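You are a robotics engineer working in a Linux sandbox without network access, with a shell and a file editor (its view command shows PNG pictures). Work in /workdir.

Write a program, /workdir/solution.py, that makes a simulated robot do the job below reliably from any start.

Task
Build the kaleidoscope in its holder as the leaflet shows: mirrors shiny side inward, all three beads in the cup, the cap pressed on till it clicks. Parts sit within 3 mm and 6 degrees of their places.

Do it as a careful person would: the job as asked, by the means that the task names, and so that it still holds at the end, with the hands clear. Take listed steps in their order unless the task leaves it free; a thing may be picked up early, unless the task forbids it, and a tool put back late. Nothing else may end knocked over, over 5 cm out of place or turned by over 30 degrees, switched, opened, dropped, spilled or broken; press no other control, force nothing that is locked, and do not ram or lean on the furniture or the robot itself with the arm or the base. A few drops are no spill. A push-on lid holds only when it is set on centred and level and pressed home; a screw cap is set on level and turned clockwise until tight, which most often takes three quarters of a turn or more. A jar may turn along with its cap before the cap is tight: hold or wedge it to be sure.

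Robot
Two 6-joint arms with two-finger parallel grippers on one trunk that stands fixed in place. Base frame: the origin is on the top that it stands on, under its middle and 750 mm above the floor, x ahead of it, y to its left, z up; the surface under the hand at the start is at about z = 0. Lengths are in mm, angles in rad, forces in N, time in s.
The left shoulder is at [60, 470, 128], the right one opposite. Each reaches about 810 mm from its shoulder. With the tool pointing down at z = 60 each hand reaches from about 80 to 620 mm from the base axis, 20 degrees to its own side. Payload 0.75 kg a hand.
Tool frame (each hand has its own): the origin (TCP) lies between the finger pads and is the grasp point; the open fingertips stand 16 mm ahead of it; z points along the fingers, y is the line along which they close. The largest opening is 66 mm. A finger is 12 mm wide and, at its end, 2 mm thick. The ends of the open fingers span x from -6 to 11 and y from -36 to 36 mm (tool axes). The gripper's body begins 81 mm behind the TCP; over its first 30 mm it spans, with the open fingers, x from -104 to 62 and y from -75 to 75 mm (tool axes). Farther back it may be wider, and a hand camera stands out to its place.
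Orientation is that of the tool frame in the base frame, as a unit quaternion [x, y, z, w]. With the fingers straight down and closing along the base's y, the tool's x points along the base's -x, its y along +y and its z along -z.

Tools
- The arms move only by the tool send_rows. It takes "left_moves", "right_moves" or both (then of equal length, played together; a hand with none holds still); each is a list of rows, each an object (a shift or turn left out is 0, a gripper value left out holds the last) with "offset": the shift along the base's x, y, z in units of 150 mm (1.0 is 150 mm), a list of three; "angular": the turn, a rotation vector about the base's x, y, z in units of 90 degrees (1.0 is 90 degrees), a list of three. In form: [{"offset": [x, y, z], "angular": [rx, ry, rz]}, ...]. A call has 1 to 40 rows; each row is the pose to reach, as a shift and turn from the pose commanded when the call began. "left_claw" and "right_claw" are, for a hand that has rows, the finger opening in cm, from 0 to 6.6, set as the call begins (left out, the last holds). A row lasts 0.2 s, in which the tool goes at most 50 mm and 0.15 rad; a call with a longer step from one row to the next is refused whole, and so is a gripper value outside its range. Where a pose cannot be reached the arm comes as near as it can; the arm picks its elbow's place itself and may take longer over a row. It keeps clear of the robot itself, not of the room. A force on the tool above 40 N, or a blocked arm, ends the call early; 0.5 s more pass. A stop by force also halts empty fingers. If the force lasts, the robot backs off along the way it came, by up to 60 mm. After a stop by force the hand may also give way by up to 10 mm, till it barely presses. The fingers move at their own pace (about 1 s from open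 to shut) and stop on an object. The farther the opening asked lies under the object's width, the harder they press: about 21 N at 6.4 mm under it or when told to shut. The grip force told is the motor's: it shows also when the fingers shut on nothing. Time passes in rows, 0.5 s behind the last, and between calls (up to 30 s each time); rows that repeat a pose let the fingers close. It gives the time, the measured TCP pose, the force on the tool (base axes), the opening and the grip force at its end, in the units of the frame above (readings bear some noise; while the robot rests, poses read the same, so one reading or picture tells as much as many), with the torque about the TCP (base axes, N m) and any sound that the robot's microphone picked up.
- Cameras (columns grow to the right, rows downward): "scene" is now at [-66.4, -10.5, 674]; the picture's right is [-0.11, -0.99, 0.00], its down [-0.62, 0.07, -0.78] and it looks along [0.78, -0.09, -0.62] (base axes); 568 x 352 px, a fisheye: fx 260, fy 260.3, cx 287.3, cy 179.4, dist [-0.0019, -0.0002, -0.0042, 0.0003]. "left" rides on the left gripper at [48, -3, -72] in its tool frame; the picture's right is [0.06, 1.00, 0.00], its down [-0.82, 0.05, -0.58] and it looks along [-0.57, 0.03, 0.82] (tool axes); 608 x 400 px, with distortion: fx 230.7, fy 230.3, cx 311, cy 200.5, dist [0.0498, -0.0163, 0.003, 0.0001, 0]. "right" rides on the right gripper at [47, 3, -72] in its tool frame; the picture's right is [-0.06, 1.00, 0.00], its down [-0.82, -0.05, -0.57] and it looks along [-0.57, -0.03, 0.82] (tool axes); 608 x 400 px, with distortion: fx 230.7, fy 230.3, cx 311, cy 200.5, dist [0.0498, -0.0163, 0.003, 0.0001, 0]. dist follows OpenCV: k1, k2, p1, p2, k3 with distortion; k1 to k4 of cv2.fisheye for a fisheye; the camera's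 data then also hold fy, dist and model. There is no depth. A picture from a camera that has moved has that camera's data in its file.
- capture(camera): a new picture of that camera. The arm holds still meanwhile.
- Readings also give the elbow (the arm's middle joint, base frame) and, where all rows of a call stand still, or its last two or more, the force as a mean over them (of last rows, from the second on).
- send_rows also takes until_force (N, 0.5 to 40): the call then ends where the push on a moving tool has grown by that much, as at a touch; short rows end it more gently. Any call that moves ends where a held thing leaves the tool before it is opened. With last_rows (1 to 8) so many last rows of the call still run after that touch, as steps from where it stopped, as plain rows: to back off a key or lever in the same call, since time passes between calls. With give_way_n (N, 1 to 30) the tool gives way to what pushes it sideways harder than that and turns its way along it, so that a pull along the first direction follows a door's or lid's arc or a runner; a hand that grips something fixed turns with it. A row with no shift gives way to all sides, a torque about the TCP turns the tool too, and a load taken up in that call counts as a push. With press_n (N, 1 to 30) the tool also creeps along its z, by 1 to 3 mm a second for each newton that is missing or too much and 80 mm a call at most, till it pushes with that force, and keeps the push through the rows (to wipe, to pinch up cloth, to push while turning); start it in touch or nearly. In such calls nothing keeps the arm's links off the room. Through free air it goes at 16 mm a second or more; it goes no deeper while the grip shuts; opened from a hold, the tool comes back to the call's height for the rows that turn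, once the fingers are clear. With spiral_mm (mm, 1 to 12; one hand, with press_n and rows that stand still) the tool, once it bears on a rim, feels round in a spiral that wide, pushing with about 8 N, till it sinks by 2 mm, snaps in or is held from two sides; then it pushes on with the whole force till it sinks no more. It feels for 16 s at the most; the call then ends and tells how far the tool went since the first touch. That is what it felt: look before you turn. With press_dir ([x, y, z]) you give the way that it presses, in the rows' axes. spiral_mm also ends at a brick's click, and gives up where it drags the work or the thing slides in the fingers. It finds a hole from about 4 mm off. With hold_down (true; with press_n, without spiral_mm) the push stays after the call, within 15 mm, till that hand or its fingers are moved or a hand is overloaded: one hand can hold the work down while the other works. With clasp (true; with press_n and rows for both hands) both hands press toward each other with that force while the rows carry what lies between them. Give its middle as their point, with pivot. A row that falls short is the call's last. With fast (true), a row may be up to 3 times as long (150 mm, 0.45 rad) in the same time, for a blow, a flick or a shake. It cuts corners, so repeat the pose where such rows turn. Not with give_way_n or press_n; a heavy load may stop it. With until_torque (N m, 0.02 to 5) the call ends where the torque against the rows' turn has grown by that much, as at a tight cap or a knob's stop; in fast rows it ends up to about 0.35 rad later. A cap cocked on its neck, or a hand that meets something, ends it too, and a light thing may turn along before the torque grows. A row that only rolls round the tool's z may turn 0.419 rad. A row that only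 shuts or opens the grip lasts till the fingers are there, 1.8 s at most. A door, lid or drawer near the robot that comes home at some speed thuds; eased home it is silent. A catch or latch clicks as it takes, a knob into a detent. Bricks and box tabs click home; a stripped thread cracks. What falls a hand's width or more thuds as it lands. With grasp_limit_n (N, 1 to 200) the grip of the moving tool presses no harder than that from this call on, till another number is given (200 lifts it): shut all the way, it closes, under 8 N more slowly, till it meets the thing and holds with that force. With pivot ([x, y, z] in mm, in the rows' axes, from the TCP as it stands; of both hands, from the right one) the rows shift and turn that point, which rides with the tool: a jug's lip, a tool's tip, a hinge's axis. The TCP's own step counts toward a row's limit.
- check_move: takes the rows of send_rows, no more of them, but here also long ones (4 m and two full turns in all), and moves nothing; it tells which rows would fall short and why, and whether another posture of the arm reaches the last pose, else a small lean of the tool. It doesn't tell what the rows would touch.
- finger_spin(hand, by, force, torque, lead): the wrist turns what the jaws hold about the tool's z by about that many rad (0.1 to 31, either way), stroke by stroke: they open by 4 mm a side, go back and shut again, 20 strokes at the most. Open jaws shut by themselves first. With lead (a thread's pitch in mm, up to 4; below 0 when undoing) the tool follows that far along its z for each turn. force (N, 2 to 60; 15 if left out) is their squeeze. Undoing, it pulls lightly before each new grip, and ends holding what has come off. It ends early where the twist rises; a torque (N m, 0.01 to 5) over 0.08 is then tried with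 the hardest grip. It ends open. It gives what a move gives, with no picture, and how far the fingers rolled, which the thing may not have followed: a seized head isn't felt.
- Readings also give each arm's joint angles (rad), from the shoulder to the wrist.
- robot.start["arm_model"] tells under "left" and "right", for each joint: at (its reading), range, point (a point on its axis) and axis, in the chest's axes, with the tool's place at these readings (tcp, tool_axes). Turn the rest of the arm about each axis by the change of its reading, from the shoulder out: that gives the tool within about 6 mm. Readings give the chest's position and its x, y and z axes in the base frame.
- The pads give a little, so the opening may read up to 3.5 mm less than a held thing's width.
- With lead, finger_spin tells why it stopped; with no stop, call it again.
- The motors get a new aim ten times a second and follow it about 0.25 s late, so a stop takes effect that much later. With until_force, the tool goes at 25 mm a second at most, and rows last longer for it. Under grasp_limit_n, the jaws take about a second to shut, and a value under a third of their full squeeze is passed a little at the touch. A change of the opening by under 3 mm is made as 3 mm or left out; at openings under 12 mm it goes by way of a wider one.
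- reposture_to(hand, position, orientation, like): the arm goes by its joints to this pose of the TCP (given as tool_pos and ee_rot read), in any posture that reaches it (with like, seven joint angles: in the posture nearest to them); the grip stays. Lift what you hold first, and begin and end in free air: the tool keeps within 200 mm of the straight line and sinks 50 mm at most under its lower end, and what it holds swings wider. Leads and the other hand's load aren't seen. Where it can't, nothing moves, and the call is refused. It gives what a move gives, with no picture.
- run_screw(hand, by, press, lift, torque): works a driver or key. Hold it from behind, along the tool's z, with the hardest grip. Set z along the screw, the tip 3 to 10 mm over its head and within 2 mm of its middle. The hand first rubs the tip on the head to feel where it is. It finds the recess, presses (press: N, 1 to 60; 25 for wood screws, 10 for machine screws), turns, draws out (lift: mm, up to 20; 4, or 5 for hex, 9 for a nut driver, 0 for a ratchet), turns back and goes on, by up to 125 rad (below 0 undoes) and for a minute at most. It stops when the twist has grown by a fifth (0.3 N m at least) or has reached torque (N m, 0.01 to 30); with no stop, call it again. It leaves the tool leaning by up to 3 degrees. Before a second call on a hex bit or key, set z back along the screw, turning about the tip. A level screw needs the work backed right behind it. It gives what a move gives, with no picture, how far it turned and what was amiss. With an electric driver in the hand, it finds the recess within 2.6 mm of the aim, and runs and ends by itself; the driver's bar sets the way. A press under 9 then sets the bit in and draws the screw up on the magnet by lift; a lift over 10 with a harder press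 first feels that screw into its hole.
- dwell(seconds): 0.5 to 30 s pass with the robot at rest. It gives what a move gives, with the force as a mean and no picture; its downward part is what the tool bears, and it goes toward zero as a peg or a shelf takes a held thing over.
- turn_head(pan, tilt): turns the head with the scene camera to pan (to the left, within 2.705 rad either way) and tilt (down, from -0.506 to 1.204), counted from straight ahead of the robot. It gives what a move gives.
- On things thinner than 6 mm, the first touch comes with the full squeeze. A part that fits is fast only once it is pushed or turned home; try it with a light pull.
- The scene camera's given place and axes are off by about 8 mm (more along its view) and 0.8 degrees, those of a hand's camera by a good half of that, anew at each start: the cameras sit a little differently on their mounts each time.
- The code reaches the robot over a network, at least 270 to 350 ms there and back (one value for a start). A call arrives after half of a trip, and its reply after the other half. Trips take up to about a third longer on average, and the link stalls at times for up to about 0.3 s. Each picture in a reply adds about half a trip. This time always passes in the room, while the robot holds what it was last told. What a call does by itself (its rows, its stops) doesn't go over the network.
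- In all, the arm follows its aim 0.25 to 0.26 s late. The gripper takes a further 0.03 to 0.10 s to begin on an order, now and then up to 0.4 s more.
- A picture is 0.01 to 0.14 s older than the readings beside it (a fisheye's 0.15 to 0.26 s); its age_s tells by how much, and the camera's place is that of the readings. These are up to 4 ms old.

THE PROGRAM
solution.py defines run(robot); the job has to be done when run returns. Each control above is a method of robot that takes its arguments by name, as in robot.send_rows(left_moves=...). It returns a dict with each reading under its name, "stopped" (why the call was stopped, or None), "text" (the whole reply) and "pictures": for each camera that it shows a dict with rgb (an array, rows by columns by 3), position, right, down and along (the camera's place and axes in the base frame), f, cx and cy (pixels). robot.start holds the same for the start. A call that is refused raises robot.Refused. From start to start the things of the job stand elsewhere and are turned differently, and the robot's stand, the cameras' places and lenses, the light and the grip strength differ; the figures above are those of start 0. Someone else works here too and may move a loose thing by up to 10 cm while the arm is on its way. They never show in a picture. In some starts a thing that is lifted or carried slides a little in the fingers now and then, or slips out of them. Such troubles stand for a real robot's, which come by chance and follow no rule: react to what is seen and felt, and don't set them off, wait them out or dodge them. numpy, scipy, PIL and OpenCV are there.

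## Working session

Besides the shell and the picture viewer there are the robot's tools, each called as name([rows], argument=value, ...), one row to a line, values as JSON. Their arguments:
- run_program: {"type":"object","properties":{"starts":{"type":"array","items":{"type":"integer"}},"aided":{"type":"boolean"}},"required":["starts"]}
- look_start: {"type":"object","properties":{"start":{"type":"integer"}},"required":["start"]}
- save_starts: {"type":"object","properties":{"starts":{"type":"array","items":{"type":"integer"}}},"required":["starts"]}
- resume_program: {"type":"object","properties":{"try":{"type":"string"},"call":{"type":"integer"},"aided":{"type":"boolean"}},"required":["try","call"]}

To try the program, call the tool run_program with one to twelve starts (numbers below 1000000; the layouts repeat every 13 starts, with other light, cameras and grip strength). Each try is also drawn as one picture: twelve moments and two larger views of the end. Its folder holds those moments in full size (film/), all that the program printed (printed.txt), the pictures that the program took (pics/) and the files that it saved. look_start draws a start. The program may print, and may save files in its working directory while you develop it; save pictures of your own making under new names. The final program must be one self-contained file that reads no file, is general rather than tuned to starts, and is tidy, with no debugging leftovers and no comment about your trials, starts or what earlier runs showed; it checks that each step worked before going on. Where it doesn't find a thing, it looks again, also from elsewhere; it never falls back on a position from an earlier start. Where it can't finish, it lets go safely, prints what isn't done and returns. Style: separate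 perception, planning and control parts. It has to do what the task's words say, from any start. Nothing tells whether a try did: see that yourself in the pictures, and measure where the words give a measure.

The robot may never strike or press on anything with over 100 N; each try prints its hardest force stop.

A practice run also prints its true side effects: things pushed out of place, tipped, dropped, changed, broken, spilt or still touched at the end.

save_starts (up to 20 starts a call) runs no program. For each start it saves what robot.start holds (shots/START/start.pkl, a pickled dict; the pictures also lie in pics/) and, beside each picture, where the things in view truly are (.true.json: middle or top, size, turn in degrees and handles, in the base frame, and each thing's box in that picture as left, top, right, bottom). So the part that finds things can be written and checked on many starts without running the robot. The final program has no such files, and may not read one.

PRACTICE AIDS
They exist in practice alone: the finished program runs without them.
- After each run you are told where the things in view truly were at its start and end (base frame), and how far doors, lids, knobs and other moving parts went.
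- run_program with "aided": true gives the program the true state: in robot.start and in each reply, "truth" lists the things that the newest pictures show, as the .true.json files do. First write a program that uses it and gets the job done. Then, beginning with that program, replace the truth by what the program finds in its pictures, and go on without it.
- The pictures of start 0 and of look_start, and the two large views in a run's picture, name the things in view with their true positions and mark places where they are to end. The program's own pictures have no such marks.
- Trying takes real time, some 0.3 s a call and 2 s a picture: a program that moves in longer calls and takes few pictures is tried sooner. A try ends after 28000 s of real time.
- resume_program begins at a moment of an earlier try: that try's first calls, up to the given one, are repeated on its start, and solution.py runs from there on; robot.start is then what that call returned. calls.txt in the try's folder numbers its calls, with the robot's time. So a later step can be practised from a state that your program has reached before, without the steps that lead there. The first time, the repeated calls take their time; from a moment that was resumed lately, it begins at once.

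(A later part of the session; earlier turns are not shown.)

```bash
cd /workdir; cat an3.py an4.py an1.py an5.py an7.py mont.py tab.py; python3 tab.py
```

```text
from vis0 import *
O=np.array([470.,25,0])
def model(v,G):
    M=[]
    P,T,N=rect(-110,230,-400,400,9,12); M.append((P+O,T,N,'board','warm'))
    P,T,N=circ([0,0,141],G.get('R',25),40); k=((v.t-O-P)*N).sum(1)<0; 
    if k.any(): M.append(((P+O)[k],T[k],N[k],'blue','other'))
    return M
def locate(v,model,G={},sched=(35,20,10,5,3)):
    xs,ys=np.meshgrid(np.linspace(-90,210,20),np.linspace(-380,380,40)); v.classes(np.c_[xs.ravel(),ys.ravel(),0*xs.ravel()+9]+O)
    x=np.zeros(6); R0,t0=v.R,v.t
    for rng in sched:
        A=[]
        for P,T,N,a,b in model(v,G):
            ok,q,n=v.find(P,(T,N),a,b,rng); A.append((P[ok],q[ok],n[ok]))
        P,q,n=[np.vstack(a) for a in zip(*A)]
        f=lambda x:((v.project(P,rotv(x[3:])@R0,t0+x[:3])-q)*n).sum(1)
        x,C=lsq(f,x,[12]*3+[.05]*3,c=max(0.6,rng/6)); v.R,v.t=rotv(x[3:])@R0,t0+x[:3]
    v.obs=P,q,n; v.res=f(x); v.C=C
    return x
def draw(v,M,z=1):
    im=cv2.resize(np.ascontiguousarray(v.p['rgb'][...,::-1]),None,fx=z,fy=z,interpolation=cv2.INTER_CUBIC)
    for P,*_ in M:
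        for p in v.project(P)[v.inside(P)]: cv2.circle(im,(int((p[0]+.5)*z),int((p[1]+.5)*z)),1,(255,0,255),-1)
    for p in v.obs[1]: cv2.circle(im,(int((p[0]+.5)*z),int((p[1]+.5)*z)),1,(0,255,0),-1)
    return im
if __name__=='__main__':
    from mont import mont
    log=pickle.load(open(f'runs/{sys.argv[1]}/log.pkl','rb')); ims=[]; tops=[]
    for i,(h,p,r,_) in enumerate(log[8:22]+log[55:69]):
        v=View(p); x=locate(v,model)
        print(i,h,x[:3],np.degrees(x[3:]),len(v.res),np.median(np.abs(v.res)).round(2),np.sqrt(np.diag(v.C))[:3],v.ref)
        xs,ys=np.meshgrid(np.arange(-420,420,.5),np.arange(-130,250,.5)); P=np.c_[ys.ravel(),xs.ravel(),9+0*xs.ravel()]+O
        px=v.project(P); px[~v.inside(P)]=-10
        t=cv2.remap(v.rgb/v.ref*140,px.reshape(*xs.shape,2).astype(np.float32),None,cv2.INTER_LINEAR); t[t.mean(2)<60]=np.nan; tops.append(t)
    cv2.imwrite('v/a.png',np.nan_to_num(np.nanmedian(tops,0)).clip(0,255)[...,::-1].astype(np.uint8))
from an3 import *
G0=dict(R=25,lx0=200,lx1=223.5,ly=76,rx=60,ry=222,rp=50,rr=8.5,rz=12,hr=39.5,hz=43,hi=29,tz=141,bz=9,gz=65,gr=28)
def full(v,G,eye=None):
    M=[]; eye=(v.t-O) if eye is None else eye
    M.append((*rect(-110,230,-400,400,G['bz'],12),'board','warm'))
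    M.append((*rect(G['lx0'],G['lx1'],-G['ly'],G['ly'],G['bz'],8),'warm','board'))
    for i in(-1,0,1): M.append((*cyl(eye,[G['rx'],G['ry']+i*G['rp']],G['rr'],9,G['rz'],12,sides=False),'warm','board'))
    M.append((*cyl(eye,[0,0],G['hr'],9,G['hz'],36),'wood','board'))
    M.append((*cyl(eye,[0,0],G['R'],75,G['tz'],48,bottom=False),'blue','other'))
    return [(P+O,T,N,a,b) for P,T,N,a,b in M]
def bundle(views,G,free,lensfree=True):
    from scipy.optimize import least_squares
    G=dict(G)
    for outer in range(3):
        H=0;g=0; nf=len(free); rs=[]
        for v in views:
            locate2(v,G,(3,2))
            eye=v.t-O; M=full(v,G,eye); A=[v.find(P,(T,N),a,b,2) for P,T,N,a,b in M]
            ok,q,n=[np.concatenate(a) for a in zip(*A)]
            def f(x):
                GG=dict(G); GG.update({k:G[k]+x[6+i] for i,k in enumerate(free)})
                P=np.vstack([m[0] for m in full(v,GG,eye)])
                if len(P)!=len(ok): return None
                return ((v.project(P,rotv(x[3:6])@v.R,v.t+x[:3],v.lens+x[6+nf:])-q)*n).sum(1)[ok]
            x=np.zeros(10+nf); r=f(x); 
            D=[f(x+np.eye(len(x))[i]*1e-5) for i in range(len(x))]
            if any(d is None for d in D): continue
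            J=(np.array(D)-r).T/1e-5; w=1/(1+(r/.4)**2)/.09; rs.append(r)
            Hh=J.T@(J*w[:,None]); gg=J.T@(w*r); Hh[:6,:6]+=np.diag([1e-2]*3+[400]*3)
            S=Hh[6:,:6]@np.linalg.inv(Hh[:6,:6]); H=H+Hh[6:,6:]-S@Hh[:6,6:]; g=g+gg[6:]-S@gg[:6]
        H=H+np.diag([.01]*nf+([1e2,1e-2,1e-2,1e2] if lensfree else [1e14]*4)); d=-np.linalg.solve(H,g)
        for i,k in enumerate(free): G[k]+=d[i]
        for v in views: v.lens=v.lens+d[nf:]
    print({k:round(float(G[k]),2) for k in free},views[0].lens*[100,1,1,100],np.sqrt(np.diag(np.linalg.inv(H)))[nf:]*[100,1,1,100],np.median(np.abs(np.concatenate(rs))))
    return G
def locate2(v,G,sched):
    R0,t0=v.R0,v.t0; x=np.r_[v.t-t0,logr(v.R@R0.T)]
    for rng in sched:
        A=[]
        for P,T,N,a,b in full(v,G):
            if len(P)==0: continue
            ok,q,n=v.find(P,(T,N),a,b,rng); A.append((P[ok],q[ok],n[ok]))
        P,q,n=[np.vstack(a) for a in zip(*A)]
        f=lambda x:((v.project(P,rotv(x[3:])@R0,t0+x[:3])-q)*n).sum(1)
        x,C=lsq(f,x,[12]*3+[.05]*3,c=max(0.4,rng/6)); v.R,v.t=rotv(x[3:])@R0,t0+x[:3]
    v.obs=P,q,n; v.res=f(x); v.C=C
if __name__=='__main__':
  out={}
  for run in sys.argv[1:]:
    log=pickle.load(open(f'runs/{run}/log.pkl','rb'))
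    for hand in('left','right'):
        vs=[]
        for h,p,r,_ in log:
            if h!=hand: continue
            v=View(p); v.r=r; locate(v,model); locate2(v,G0,(6,4,3)); v.rgb=v.rgb; vs.append(v)
            v.m={k:a.astype(np.float16) for k,a in v.m.items()}
        bundle(vs[:23],G0,[k for k in G0 if k not in('hi','gz','gr','bz','tz')],False)
        G=bundle(vs[:23],G0,[k for k in G0 if k not in('hi','gz','gr','bz','tz')])
        for v in vs: v.lens=vs[0].lens; locate2(v,G,(3,2))
        out[run,hand]=[(v.R,v.t,v.R0,v.t0,v.C,v.r) for v in vs]
  pickle.dump(out,open('poses.pkl','wb'))
from ex import *
np.set_printoptions(precision=1,suppress=True,linewidth=170)
def qmeas(k,r,h):
    q=np.array(r[h+'_joint angles'])[[0,1,3,4,5,6]]
    p=np.array(r[h+'_tool_pos']); R=Rot.from_quat(r[h+'_ee_rot']).as_matrix()
    p0,R0,P,A=k.fk(q,True)
    J=np.vstack([np.cross(A,p0-P).T/0.15,A.T/0.001,np.eye(6)/0.0004])
    e=np.r_[(p-p0)/0.15,logr(R@R0.T)/0.001,np.zeros(6)]
    return q+np.linalg.lstsq(J,e,rcond=None)[0],p-p0
if __name__=='__main__':
  for run in sys.argv[1:]:
    st,mv=pickle.load(open(f'runs/{run}/mv.pkl','rb'))
    K={h:Kin(st,h) for h in('left','right')}
    for i,(h,q0,q1,r) in enumerate(mv[:143]):
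        q,dp=qmeas(K[h],r,h)
        p0,R0,P,A=K[h].fk(q,True)
        tau=np.cross(A,p0-P)@np.array(r[h+'_ft_force'])/1000+A@np.array(r[h+'_wrist_torque'])
        if i<24: print(i,h[0],''.join('+' if a>1e-4 else '-' if a<-1e-4 else '0' for a in q1-q0),(q-q1)*1000,'tau',tau*10,dp,q)
        elif i==46: qb=q1; qm=q; print('base',(q-q1)*1000)
        elif i>46:
            j=(i-47)//16
            if (i-47)%16==0: print('\nJ',j,end=': ')
            print('%.0f:%.1f(%.2f)'%((q1-qb)[j]*1000,(q-qb)[j]*1000,tau[j]),end=' ')
from an1 import *
from vis0 import lsq
np.set_printoptions(precision=2,suppress=True,linewidth=170)
out=pickle.load(open('poses.pkl','rb'))
for (run,h),L in out.items():
    st,mv=pickle.load(open(f'runs/{run}/mv.pkl','rb')); k=Kin(st,h)
    Q=np.array([qmeas(k,l[5],h)[0] for l in L])
    dq=np.vstack([np.zeros(6),np.diff(Q,axis=0)]); S=np.zeros_like(Q); s=np.zeros(6)
    for i in range(len(Q)):
        s=np.clip(s+dq[i]/0.01,-1,1); S[i]=s
    D=[]
    for (R,t,R0,t0,C,r),q in zip(L,Q):
        p,Rt,P,A=k.fk(q,True); J=np.vstack([np.cross(A,t0-P).T,A.T])
        m=np.array([0,0,0.8,0.4,0.3,0.6]); com=np.vstack([P[1:],p]); com=(com+P)/2; m=np.array([0,.8,.5,.3,.2,.7])
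        g=np.array([sum(m[b]*np.cross(com[b]-P[a],[0,0,-9.81e-3])@A[a] for b in range(a,6)) for a in range(6)])
        Rt=Rot.from_quat(r[h+'_ee_rot']).as_matrix()
        M=np.zeros((6,6)); M[:3,:3]=Rt; M[3:,3:]=Rt
        B=np.eye(6); B[:3,3:]=np.cross(np.eye(3),t0-P[1]).T
        D.append((np.r_[t-t0,logr(R@R0.T)],J,M,B,g,C))
    print(run,h)
    for name in('off','off+grav','off+grav+base','off+grav+base+back','all+scale'):
        rows=[];rhs=[];As=[]
        for (e,J,M,B,g,C),s,q in zip(D,S,Q):
            A=[J*0.03,M*np.array([3,3,3,.006,.006,.006])]
            if 'grav' in name or 'all' in name: A.append(J*g*0.01)
            if 'base' in name or 'all' in name: A.append(B*np.array([3,3,3,.01,.01,.01]))
            if 'back' in name or 'all' in name: A.append(J*s*0.01)
            if 'all' in name: A.append(J*np.sin(q)*0.01); A.append(J*np.cos(q)*0.01)
            A=np.hstack(A); W=np.linalg.cholesky(np.linalg.inv(C*2+np.diag([.3**2]*3+[.001**2]*3))).T
            rows.append(W@A); rhs.append(W@e); As.append(A)
        A=np.vstack(rows); x=np.linalg.solve(A.T@A+np.eye(A.shape[1]),A.T@np.concatenate(rhs))
        res=np.array([d[0]-a@x for d,a in zip(D,As)]); good=np.array([np.trace(d[5][:3,:3])<1.5 for d in D])
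        print('  ',name,good.sum(),'rms',res[good,:3].std(0),np.degrees(res[good,3:].std(0)))
        if name=='off+grav+base+back':
            print('      off deg',np.degrees(x[:6]*.03),'mount',x[6:9]*3,np.degrees(x[9:12]*.006),'\n      grav mrad/Nm',x[12:18]*10,'base',x[18:21]*3,np.degrees(x[21:24]*.01),'back mrad',x[24:30]*10)
    if h=='left' and run=='005_start0':
        for i in range(22,47): print(i,(Q[i]-Q[22])*1000,np.linalg.solve(D[i][1],D[i][0]-D[22][0])*1000, D[i][0][:3]-D[22][0][:3],np.degrees(D[i][0][3:]-D[22][0][3:]))
from vis0 import *
from scipy.optimize import least_squares
import glob
# edge points of the dark fingers near their tips, then joint fit of 3D lines and mounts
def contour(p):
    g=cv2.GaussianBlur(p['rgb'].astype(np.float32).mean(2),(0,0),0.7)
    return g
def nominal(p,r,h):
    R=Rot.from_quat(r[h+'_ee_rot']).as_matrix(); v=View(p)
    return R.T@v.R,R.T@(v.t-np.array(r[h+'_tool_pos']))
sets=[]
log=pickle.load(open('runs/006_start1/log.pkl','rb'))
for h in('left','right'): sets.append((h,[(p,r) for hh,p,r,_ in log[:10] if hh==h],None))
prior={('005_start0','left'):[-4.07,-.35,-1.79,-.15,-.26,.01],('005_start0','right'):[6.5,-3.45,-2.38,-.19,-.08,.11],('005_start5','left'):[4.79,1.39,-4.21,.09,.41,.02],('005_start5','right'):[3.31,1.93,5.9,.04,.47,-.26]}
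for run in('005_start0','005_start5'):
    log=pickle.load(open(f'runs/{run}/log.pkl','rb'))
    for h in('left','right'): sets.append((h,[(p,r) for hh,p,r,_ in log if hh==h][10:14],np.array(prior[run,h])))
# lines: (x,y,z) at two ends, y outward from the inner face
L=np.array([[[6,3,14],[20,16,-19]],[[-5,0,16],[5,0,16]],[[-5,0,15],[-20,1,-19]]],float)
L=np.array([[[6,2,16],[22,15,-20]],[[5,0,16],[-5,0,16]],[[-5,0,16],[-21,1,-20]]],float)
OUT=np.array([[1,0,.5],[0,-1,.5],[-1,-1,0]],float)
def pts(L,w):
    A=[]
    for sg in(1,-1):
        for k,(a,b) in enumerate(L):
            f=np.linspace(.1,1,16) if k!=1 else np.linspace(.25,.75,4)
            S=np.array([1,sg,1]); P=(a+f[:,None]*(b-a)+[0,w/2,0])*S
            A.append((P,np.tile((b-a)*S/np.linalg.norm(b-a),(len(f),1)),np.tile(OUT[k]*S,(len(f),1))))
    return [np.vstack(a) for a in zip(*A)]
V=[];M=np.zeros((len(sets),6))
for i,(h,S,pr) in enumerate(sets):
    Rn,tn=nominal(*S[0],h); print(h,tn,Rn.ravel())
    if pr is not None: M[i]=pr
    for p,r in S:
        v=View(p); v.ref=np.percentile(v.rgb[:150].reshape(-1,3),50,axis=0); l=cv2.GaussianBlur(v.rgb,(0,0),.8).mean(2)/v.ref.mean()
        v.m=dict(dark=ramp(l,.6,.45),lit=ramp(l,.5,.65)); V.append((i,v,Rn,tn,r[h+'_grip_width']))
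L0=L.copy()
for rng in(25,15,8,4,3,2):
    obs=[]
    for i,v,Rn,tn,w in V:
        v.R,v.t=rotv(np.radians(M[i,3:]))@Rn,tn+M[i,:3]
        P,T,N=pts(L,w); obs.append(v.find(P,(T,N),'dark','lit',rng))
    def f(x):
        LL=x[:18].reshape(3,2,3); MM=x[18:].reshape(-1,6); r=[]
        for (i,v,Rn,tn,w),(ok,q,n) in zip(V,obs):
            r.append(((v.project(pts(LL,w)[0],rotv(np.radians(MM[i,3:]))@Rn,tn+MM[i,:3])-q)*n).sum(1)[ok]/max(.3,rng/8))
        r=np.concatenate(r); r=np.sign(r)*np.sqrt(np.log1p(r*r))
        pr=[(MM[i]-(0 if s[2] is None else s[2]))/(np.array([4,4,4,.3,.3,.3]) if s[2] is None else np.array([.3,.3,.3,.15,.15,.15])) for i,s in enumerate(sets)]
        return np.r_[r,np.ravel(pr),((LL-L0)/np.array([3,3,.3])).ravel()]
    s=least_squares(f,np.r_[L.ravel(),M.ravel()],max_nfev=15); L=s.x[:18].reshape(3,2,3); M=s.x[18:].reshape(-1,6)
    print(rng,np.mean([o[0].mean() for o in obs]),np.median(np.abs(s.fun))*max(.3,rng/8))
print(L.reshape(3,6)); print(M)
from mont import mont
ims=[]
for (i,v,Rn,tn,w),(ok,q,n) in list(zip(V,obs))[::3]:
    v.obs=(0,q[ok]); im=cv2.resize(np.ascontiguousarray(v.p['rgb'][...,::-1]),None,fx=2,fy=2)
    for p in v.project(pts(L,w)[0]): cv2.circle(im,(int(p[0]*2+1),int(p[1]*2+1)),2,(0,255,0),-1)
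    ims.append(im[240:640,300:900])
mont(ims,3,'v/a.png')
import cv2,numpy as np,glob,sys
def mont(ims,cols,out):
    h=max(i.shape[0] for i in ims); w=max(i.shape[1] for i in ims)
    ims=[cv2.copyMakeBorder(i,0,h-i.shape[0],0,w-i.shape[1],cv2.BORDER_CONSTANT) for i in ims]
    while len(ims)%cols: ims.append(ims[0]*0)
    cv2.imwrite(out,np.vstack([np.hstack(ims[i:i+cols]) for i in range(0,len(ims),cols)]))
if __name__=='__main__':
    fs=[f for f in sorted(glob.glob(sys.argv[1]+'/pics/*.png')) if '/000_' not in f]
    a=int(sys.argv[2]) if len(sys.argv)>2 else 0; b=int(sys.argv[3]) if len(sys.argv)>3 else a+12
    ims=[]
    for f in fs[a:b]:
        im=cv2.imread(f); cv2.putText(im,f.split('/')[-1],(5,15),0,0.5,(0,255,255),1); ims.append(im)
    print(len(fs)); mont(ims,3,'/workdir/v/a.png')
import json,pickle,sys
for s in map(int,sys.argv[1:]):
    T={}
    for c in ['scene','left','right']:
        for t in json.load(open(f'shots/{s}/pics/000_{c}.true.json'))['things']:
            T[(t['name'],tuple(t['centre']))]=t
    d=pickle.load(open(f'shots/{s}/start.pkl','rb'))
    print('==',s,d['left_tool_pos'],d['right_tool_pos'],d['head pan, tilt'],d['chest position'],d['chest axes'][0], d['pictures']['scene']['position'])
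    for k,t in T.items():
        print('  ',t['name'],t['centre'],t['size'],t['yaw'],t['tilt'],{a:b for a,b in t.items() if a not in('name','centre','size','yaw','tilt','box','foot_top_z')})
```

View /workdir/start0/pics/000_scene.png

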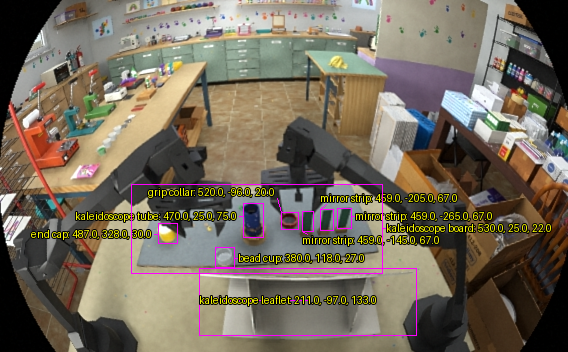

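```bash
cd /workdir; python3 tab.py 0 1 2 3 4 5 6 7 8 9 10 11 12 | cut -c1-170; cat shots/0/pics/000_scene.true.json | head -c 1500; python3 mont.py runs/007_start1 0 9; ls runs
```

```text
== 0 [261.5, 125.1, 306.0] [340.5, -89.5, 263.1] [-0.112, 0.672] [0.1, 0.3, 127.9] [1.0, -0.0004, 0.0] [-66.4 -10.5 674. ]
   mirror strip [459.0, -145.0, 67.0] [30.0, 2.0, 116.0] 90.0 1 {}
   mirror strip [459.0, -205.0, 67.0] [30.0, 2.0, 116.0] 90.0 1 {}
   mirror strip [459.0, -265.0, 67.0] [30.0, 2.0, 116.0] 90.0 1 {}
   grip collar [520.0, -96.0, 20.0] [59.0, 59.0, 22.0] -171.0 0 {}
   bead cup [380.0, 118.0, 27.0] [50.0, 50.0, 35.0] 119.0 0 {}
   glass bead [610.0, 32.0, 17.0] [16.0, 15.0, 16.0] 141.0 0 {}
   glass bead [506.0, 178.0, 17.0] [16.0, 15.0, 16.0] 41.0 0 {}
   glass bead [600.0, 71.0, 17.0] [16.0, 15.0, 16.0] 56.0 0 {}
   end cap [487.0, 328.0, 30.0] [58.0, 58.0, 41.0] 35.0 0 {}
   kaleidoscope leaflet [211.0, -97.0, 133.0] [420.0, 193.0, 265.0] 84.0 0 {}
   kaleidoscope tube [470.0, 25.0, 75.0] [56.0, 56.0, 132.0] 90.0 0 {}
   kaleidoscope board [530.0, 25.0, 22.0] [800.0, 340.0, 43.0] 90.0 0 {}
== 1 [317.1, 156.2, 264.3] [325.2, -135.6, 263.8] [-0.082, 0.501] [0.3, -0.1, 128.0] [1.0, -0.0004, 0.0] [-60.2  -8.2 690.7]
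   mirror strip [459.0, -145.0, 67.0] [30.0, 2.0, 116.0] 90.0 1 {}
   mirror strip [459.0, -205.0, 67.0] [30.0, 2.0, 116.0] 90.0 1 {}
   mirror strip [459.0, -265.0, 67.0] [30.0, 2.0, 116.0] 90.0 1 {}
   grip collar [566.0, -37.0, 20.0] [59.0, 59.0, 22.0] -175.0 0 {}
   bead cup [389.0, -44.0, 27.0] [50.0, 50.0, 35.0] 12.0 0 {}
   glass bead [504.0, 94.0, 17.0] [16.0, 15.0, 16.0] -124.0 0 {}
   glass bead [621.0, 53.0, 17.0] [16.0, 15.0, 16.0] -167.0 0 {}
   glass bead [617.0, 125.0, 17.0] [16.0, 15.0, 16.0] 126.0 0 {}
   end cap [414.0, 299.0, 30.0] [58.0, 58.0, 41.0] 10.0 0 {}
   kaleidoscope leaflet [212.0, 70.0, 133.0] [420.0, 193.0, 265.0] 87.0 0 {}
   kaleidoscope tube [470.0, 25.0, 75.0] [56.0, 56.0, 132.0] 90.0 0 {}
   kaleidoscope board [530.0, 25.0, 22.0] [800.0, 340.0, 43.0] 90.0 0 {}
== 2 [343.5, 83.1, 262.9] [296.6, -192.6, 264.9] [0.103, 0.644] [-0.0, -0.1, 128.0] [1.0, -0.0004, 0.0] [-65.2   9.9 676.7]
   mirror strip [409.0, -195.0, 67.0] [30.0, 2.0, 116.0] 90.0 1 {}
   mirror strip [409.0, -255.0, 67.0] [30.0, 2.0, 116.0] 90.0 1 {}
   mirror strip [409.0, -315.0, 67.0] [30.0, 2.0, 116.0] 90.0 1 {}
   grip collar [522.0, -276.0, 20.0] [59.0, 59.0, 22.0] 9.0 0 {}
   bead cup [329.0, -186.0, 27.0] [50.0, 50.0, 35.0] -46.0 0 {}
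   glass bead [484.0, 106.0, 17.0] [16.0, 15.0, 16.0] -154.0 0 {}
   glass bead [519.0, 105.0, 17.0] [16.0, 15.0, 16.0] -75.0 0 {}
   glass bead [525.0, -41.0, 17.0] [16.0, 15.0, 16.0] -39.0 0 {}
   end cap [319.0, 311.0, 30.0] [58.0, 58.0, 41.0] -131.0 0 {}
   kaleidoscope tube [420.0, -25.0, 75.0] [56.0, 56.0, 132.0] 90.0 0 {}
   kaleidoscope leaflet [167.0, -44.0, 133.0] [420.0, 193.0, 265.0] 93.0 0 {}
   kaleidoscope board [480.0, -25.0, 22.0] [800.0, 340.0, 43.0] 90.0 0 {}
== 3 [283.5, 54.0, 263.1] [409.9, -366.7, 264.4] [-0.113, 0.531] [0.1, 0.1, 128.0] [1.0, -0.0004, 0.0] [-61.3 -11.2 687.7]
   mirror strip [459.0, -245.0, 67.0] [30.0, 2.0, 116.0] 90.0 1 {}
   mirror strip [459.0, -305.0, 67.0] [30.0, 2.0, 116.0] 90.0 1 {}
   mirror strip [459.0, -365.0, 67.0] [30.0, 2.0, 116.0] 90.0 1 {}
   grip collar [608.0, -199.0, 20.0] [59.0, 59.0, 22.0] -168.0 0 {}
   bead cup [497.0, 65.0, 27.0] [50.0, 50.0, 35.0] -98.0 0 {}
   glass bead [645.0, -80.0, 17.0] [16.0, 15.0, 16.0] -118.0 0 {}
   glass bead [514.0, -171.0, 17.0] [16.0, 15.0, 16.0] 133.0 0 {}
   glass bead [634.0, 147.0, 17.0] [16.0, 15.0, 16.0] 87.0 0 {}
   end cap [376.0, -77.0, 30.0] [58.0, 58.0, 41.0] 149.0 0 {}
   kaleidoscope leaflet [176.0, 26.0, 133.0] [420.0, 193.0, 265.0] 94.0 0 {}
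   kaleidoscope tube [470.0, -75.0, 75.0] [56.0, 56.0, 132.0] 90.0 0 {}
   kaleidoscope board [530.0, -75.0, 22.0] [800.0, 340.0, 43.0] 90.0 0 {}
== 4 [308.3, 174.0, 264.3] [278.3, -74.2, 286.0] [-0.093, 1.201] [-0.1, 0.0, 128.0] [1.0, -0.0004, 0.0] [-100.6   -5.5  632.4]
   mirror strip [459.0, -145.0, 67.0] [30.0, 2.0, 116.0] 90.0 1 {}
   mirror strip [459.0, -205.0, 67.0] [30.0, 2.0, 116.0] 90.0 1 {}
   mirror strip [459.0, -265.0, 67.0] [30.0, 2.0, 116.0] 90.0 1 {}
   grip collar [634.0, 73.0, 20.0] [59.0, 59.0, 22.0] 118.0 0 {}
   bead cup [340.0, 175.0, 22.0] [50.0, 50.0, 35.0] 169.0 15 {}
   glass bead [561.0, 52.0, 17.0] [16.0, 15.0, 16.0] 66.0 0 {}
   glass bead [601.0, 183.0, 17.0] [16.0, 15.0, 16.0] -150.0 0 {}
   glass bead [551.0, 345.0, 17.0] [16.0, 15.0, 16.0] -95.0 0 {}
   end cap [458.0, 257.0, 30.0] [58.0, 58.0, 41.0] -133.0 0 {}
   kaleidoscope leaflet [188.0, -27.0, 133.0] [420.0, 193.0, 265.0] 88.0 0 {}
   kaleidoscope tube [470.0, 25.0, 75.0] [56.0, 56.0, 132.0] 90.0 0 {}
   kaleidoscope board [530.0, 25.0, 22.0] [800.0, 340.0, 43.0] 90.0 0 {}
== 5 [310.5, 169.6, 304.4] [341.9, -84.0, 262.5] [0.112, 0.819] [-0.0, 0.0, 128.2] [1.0, 0.0, 0.0] [-73.7   9.7 660.7]
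   mirror strip [459.0, -145.0, 67.0] [30.0, 2.0, 116.0] 90.0 1 {}
   mirror strip [459.0, -205.0, 67.0] [30.0, 2.0, 116.0] 90.0 1 {}
   mirror strip [459.0, -265.0, 67.0] [30.0, 2.0, 116.0] 90.0 1 {}
   grip collar [624.0, 32.0, 20.0] [59.0, 59.0, 22.0] -22.0 0 {}
   bead cup [448.0, 318.0, 27.0] [50.0, 50.0, 35.0] -156.0 0 {}
   glass bead [575.0, -121.0, 17.0] [16.0, 15.0, 16.0] -78.0 0 {}
   glass bead [561.0, 329.0, 17.0] [16.0, 15.0, 16.0] -90.0 0 {}
   glass bead [568.0, 132.0, 17.0] [16.0, 15.0, 16.0] -6.0 0 {}
   end cap [363.0, 61.0, 30.0] [58.0, 58.0, 41.0] 172.0 0 {}
   kaleidoscope leaflet [178.0, -29.0, 133.0] [420.0, 193.0, 265.0] 84.0 0 {}
   kaleidoscope tube [470.0, 25.0, 75.0] [56.0, 56.0, 132.0] 90.0 0 {}
   kaleidoscope board [530.0, 25.0, 22.0] [800.0, 340.0, 43.0] 90.0 0 {}
== 6 [323.3, 143.8, 284.0] [320.5, -147.2, 263.9] [-0.072, 0.492] [0.0, -0.1, 128.0] [1.0, -0.0004, 0.0] [-59.9  -7.2 691.6]
   mirror strip [459.0, -145.0, 67.0] [30.0, 2.0, 116.0] 90.0 1 {}
   mirror strip [459.0, -205.0, 67.0] [30.0, 2.0, 116.0] 90.0 1 {}
   mirror strip [459.0, -265.0, 67.0] [30.0, 2.0, 116.0] 90.0 1 {}
   grip collar [506.0, -216.0, 20.0] [59.0, 59.0, 22.0] -2.0 0 {}
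   bead cup [388.0, 133.0, 27.0] [50.0, 50.0, 35.0] -146.0 0 {}
   glass bead [540.0, -12.0, 17.0] [16.0, 15.0, 16.0] -177.0 0 {}
   glass bead [544.0, 81.0, 17.0] [16.0, 15.0, 16.0] -120.0 0 {}
   glass bead [555.0, -44.0, 17.0] [16.0, 15.0, 16.0] -93.0 0 {}
   end cap [363.0, 6.0, 30.0] [58.0, 58.0, 41.0] 156.0 0 {}
   kaleidoscope leaflet [170.0, 44.0, 133.0] [420.0, 193.0, 265.0] 90.0 0 {}
   kaleidoscope tube [470.0, 25.0, 75.0] [56.0, 56.0, 132.0] 90.0 0 {}
   kaleidoscope board [530.0, 25.0, 22.0] [800.0, 340.0, 43.0] 90.0 0 {}
== 7 [342.8, 87.0, 262.6] [312.2, -732.5, 254.8] [0.166, 0.567] [-0.0, -0.0, 128.1] [1.0, -0.0004, 0.0] [-63.2  16.2 684.2]
   mirror strip [459.0, -245.0, 67.0] [30.0, 2.0, 116.0] 90.0 1 {}
   mirror strip [459.0, -305.0, 67.0] [30.0, 2.0, 116.0] 90.0 1 {}
   mirror strip [459.0, -365.0, 67.0] [30.0, 2.0, 116.0] 90.0 1 {}
   grip collar [518.0, -333.0, 20.0] [59.0, 59.0, 22.0] 88.0 0 {}
   bead cup [427.0, 54.0, 27.0] [50.0, 50.0, 35.0] 21.0 0 {}
   glass bead [648.0, -137.0, 17.0] [16.0, 15.0, 16.0] -89.0 0 {}
   glass bead [503.0, 109.0, 17.0] [16.0, 15.0, 16.0] 48.0 0 {}
   end cap [472.0, 233.0, 30.0] [58.0, 58.0, 41.0] 10.0 0 {}
   kaleidoscope tube [470.0, -75.0, 75.0] [56.0, 56.0, 132.0] 90.0 0 {}
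   kaleidoscope leaflet [171.0, -96.0, 133.0] [420.0, 193.0, 265.0] 88.0 0 {}
   kaleidoscope board [530.0, -75.0, 22.0] [800.0, 340.0, 43.0] 90.0 0 {}
== 8 [311.8, 166.7, 264.0] [327.3, -132.4, 263.7] [-0.171, 0.52] [0.2, -0.1, 128.0] [1.0, -0.0004, 0.0] [-61.8 -16.9 688.8]
   mirror strip [459.0, -145.0, 67.0] [30.0, 2.0, 116.0] 90.0 1 {}
   mirror strip [459.0, -205.0, 67.0] [30.0, 2.0, 116.0] 90.0 1 {}
   mirror strip [459.0, -265.0, 67.0] [30.0, 2.0, 116.0] 90.0 1 {}
   grip collar [594.0, 19.0, 20.0] [59.0, 59.0, 22.0] -130.0 0 {}
   bead cup [399.0, -27.0, 27.0] [50.0, 50.0, 35.0] -100.0 0 {}
   glass bead [583.0, 321.0, 17.0] [16.0, 15.0, 16.0] 52.0 0 {}
   glass bead [582.0, 253.0, 17.0] [16.0, 15.0, 16.0] -170.0 0 {}
   glass bead [543.0, 138.0, 17.0] [16.0, 15.0, 16.0] -149.0 0 {}
   end cap [465.0, 219.0, 30.0] [58.0, 58.0, 41.0] -64.0 0 {}
   kaleidoscope leaflet [213.0, 25.0, 133.0] [420.0, 193.0, 265.0] 87.0 0 {}
   kaleidoscope tube [470.0, 25.0, 75.0] [56.0, 56.0, 132.0] 90.0 0 {}
   kaleidoscope board [530.0, 25.0, 22.0] [800.0, 340.0, 43.0] 90.0 0 {}
== 9 [256.6, 134.7, 304.8] [331.0, -120.7, 263.6] [0.086, 0.887] [0.0, -0.0, 127.9] [1.0, -0.0004, 0.0] [-77.4   7.1 655. ]
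   mirror strip [459.0, -145.0, 67.0] [30.0, 2.0, 116.0] 90.0 1 {}
   mirror strip [459.0, -205.0, 67.0] [30.0, 2.0, 116.0] 90.0 1 {}
   mirror strip [459.0, -265.0, 67.0] [30.0, 2.0, 116.0] 90.0 1 {}
   grip collar [638.0, -167.0, 20.0] [59.0, 59.0, 22.0] -60.0 0 {}
   bead cup [457.0, 382.0, 27.0] [50.0, 50.0, 35.0] 97.0 0 {}
   glass bead [594.0, 75.0, 17.0] [16.0, 15.0, 16.0] -153.0 0 {}
   glass bead [518.0, 298.0, 17.0] [16.0, 15.0, 16.0] 165.0 2 {}
   glass bead [580.0, 359.0, 17.0] [16.0, 15.0, 16.0] 82.0 0 {}
   end cap [361.0, 86.0, 30.0] [58.0, 58.0, 41.0] 3.0 0 {}
   kaleidoscope leaflet [182.0, -65.0, 133.0] [420.0, 193.0, 265.0] 87.0 0 {}
   kaleidoscope tube [470.0, 25.0, 75.0] [56.0, 56.0, 132.0] 90.0 0 {}
   kaleidoscope board [530.0, 25.0, 22.0] [800.0, 340.0, 43.0] 90.0 0 {}
== 10 [267.3, 111.6, 292.4] [320.8, -145.0, 263.7] [-0.054, 1.026] [-0.1, 0.1, 127.9] [1.0, -0.0004, 0.0] [-86.7  -4.  644. ]
   mirror strip [459.0, -145.0, 67.0] [30.0, 2.0, 116.0] 90.0 1 {}
   mirror strip [459.0, -205.0, 67.0] [30.0, 2.0, 116.0] 90.0 1 {}
   mirror strip [459.0, -265.0, 67.0] [30.0, 2.0, 116.0] 90.0 1 {}
   grip collar [610.0, -1.0, 20.0] [59.0, 59.0, 22.0] 25.0 0 {}
   bead cup [340.0, 266.0, 22.0] [50.0, 50.0, 35.0] 92.0 14 {}
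   glass bead [535.0, -72.0, 17.0] [16.0, 15.0, 16.0] 16.0 0 {}
   glass bead [615.0, 69.0, 17.0] [16.0, 15.0, 16.0] 72.0 0 {}
   glass bead [516.0, 241.0, 17.0] [16.0, 15.0, 16.0] 148.0 0 {}
   end cap [392.0, 103.0, 30.0] [58.0, 58.0, 41.0] 103.0 0 {}
   kaleidoscope leaflet [184.0, -32.0, 133.0] [420.0, 193.0, 265.0] 91.0 0 {}
   kaleidoscope tube [470.0, 25.0, 75.0] [56.0, 56.0, 132.0] 90.0 0 {}
   kaleidoscope board [530.0, 25.0, 22.0] [800.0, 340.0, 43.0] 90.0 0 {}
== 11 [333.5, 116.8, 263.4] [295.6, -193.6, 264.5] [0.103, 1.201] [0.0, 0.0, 128.1] [1.0, -0.0004, 0.0] [-100.6    6.1  632.4]
   mirror strip [459.0, -195.0, 67.0] [30.0, 2.0, 116.0] 90.0 1 {}
   mirror strip [459.0, -255.0, 67.0] [30.0, 2.0, 116.0] 90.0 1 {}
   mirror strip [459.0, -315.0, 67.0] [30.0, 2.0, 116.0] 90.0 1 {}
   grip collar [529.0, -130.0, 20.0] [59.0, 59.0, 22.0] -171.0 0 {}
   bead cup [392.0, -38.0, 27.0] [50.0, 50.0, 35.0] -141.0 0 {}
   glass bead [601.0, 297.0, 17.0] [16.0, 15.0, 16.0] -39.0 0 {}
   glass bead [501.0, 132.0, 17.0] [16.0, 15.0, 16.0] 13.0 0 {}
   glass bead [584.0, -24.0, 17.0] [16.0, 15.0, 16.0] 150.0 0 {}
   end cap [343.0, 213.0, 26.0] [58.0, 58.0, 41.0] -107.0 13 {}
   kaleidoscope leaflet [175.0, -18.0, 133.0] [420.0, 193.0, 265.0] 86.0 0 {}
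   kaleidoscope tube [470.0, -25.0, 75.0] [56.0, 56.0, 132.0] 90.0 0 {}
   kaleidoscope board [530.0, -25.0, 22.0] [800.0, 340.0, 43.0] 90.0 0 {}
== 12 [305.8, 178.0, 264.3] [326.1, -133.4, 263.3] [0.389, 0.826] [0.0, -0.2, 128.1] [1.0, 0.0, 0.0] [-79.9  32.8 660.1]
   mirror strip [459.0, -145.0, 67.0] [30.0, 2.0, 116.0] 90.0 1 {}
   mirror strip [459.0, -205.0, 67.0] [30.0, 2.0, 116.0] 90.0 1 {}
   mirror strip [459.0, -265.0, 67.0] [30.0, 2.0, 116.0] 90.0 1 {}
   grip collar [585.0, 96.0, 20.0] [59.0, 59.0, 22.0] -2.0 0 {}
   bead cup [394.0, 80.0, 27.0] [50.0, 50.0, 35.0] -144.0 0 {}
   glass bead [641.0, 168.0, 17.0] [16.0, 15.0, 16.0] -44.0 0 {}
   glass bead [552.0, 166.0, 17.0] [16.0, 15.0, 16.0] -54.0 0 {}
   glass bead [597.0, 368.0, 17.0] [16.0, 15.0, 16.0] 27.0 0 {}
   end cap [462.0, 319.0, 30.0] [58.0, 58.0, 41.0] 175.0 0 {}
   kaleidoscope leaflet [182.0, 93.0, 133.0] [420.0, 193.0, 265.0] 86.0 0 {}
   kaleidoscope tube [470.0, 25.0, 75.0] [56.0, 56.0, 132.0] 90.0 0 {}
   kaleidoscope board [530.0, 25.0, 22.0] [800.0, 340.0, 43.0] 90.0 0 {}
{"time_s": 0.0, "things": [{"name": "mirror strip", "centre": [459.0, -145.0, 67.0], "size": [30.0, 2.0, 116.0], "yaw": 90.0, "tilt": 1, "foot_top_z": [9.0, 125.0], "box": [302, 211, 313, 231]}, {"name": "mirror strip", "centre": [459.0, -205.0, 67.0], "size": [30.0, 2.0, 116.0], "yaw": 90.0, "tilt": 1, "foot_top_z": [9.0, 125.0], "box": [320, 209, 333, 230]}, {"name": "mirror strip", "centre": [459.0, -265.0, 67.0], "size": [30.0, 2.0, 116.0], "yaw": 90.0, "tilt": 1, "foot_top_z": [9.0, 125.0], "box": [337, 208, 351, 228]}, {"name": "grip collar", "centre": [520.0, -96.0, 20.0], "size": [59.0, 59.0, 22.0], "yaw": -171.0, "tilt": 0, "foot_top_z": [9.0, 31.0], "box": [281, 212, 298, 229]}, {"name": "bead cup", "centre":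 [380.0, 118.0, 27.0], "size": [50.0, 50.0, 35.0], "yaw": 119.0, "tilt": 0, "foot_top_z": [9.0, 44.0], "box": [215, 247, 234, 267]}, {"name": "glass bead", "centre": [610.0, 32.0, 17.0], "size": [16.0, 15.0, 16.0], "yaw": 141.0, "tilt": 0, "foot_top_z": [9.0, 25.0]}, {"name": "glass bead", "centre": [506.0, 178.0, 17.0], "size": [16.0, 15.0, 16.0], "yaw": 41.0, "tilt": 0, "foot_top_z": [9.0, 25.0]}, {"name": "glass bead", "centre": [600.0, 71.0, 17.0], "size": [16.0, 15.0, 16.0], "yaw": 56.0, "tilt": 0, "foot_top_z": [9.0, 25.0]}, {"name": "end cap", "centre": [487.0, 328.0, 30.0], "size": [58.0, 58.0, 41.0], "yaw": 35.0, "tilt": 0, "foot_top_z": [9.0, 50.0], "box": [158, 223, 177, 243]}, {"name": "kaleidoscope leaflet", "centre": [211.0, -97.0, 133.0], "size": 22
002_start1
003_start0
004_start0
005_start0
005_start5
006_start1
007_start1
```

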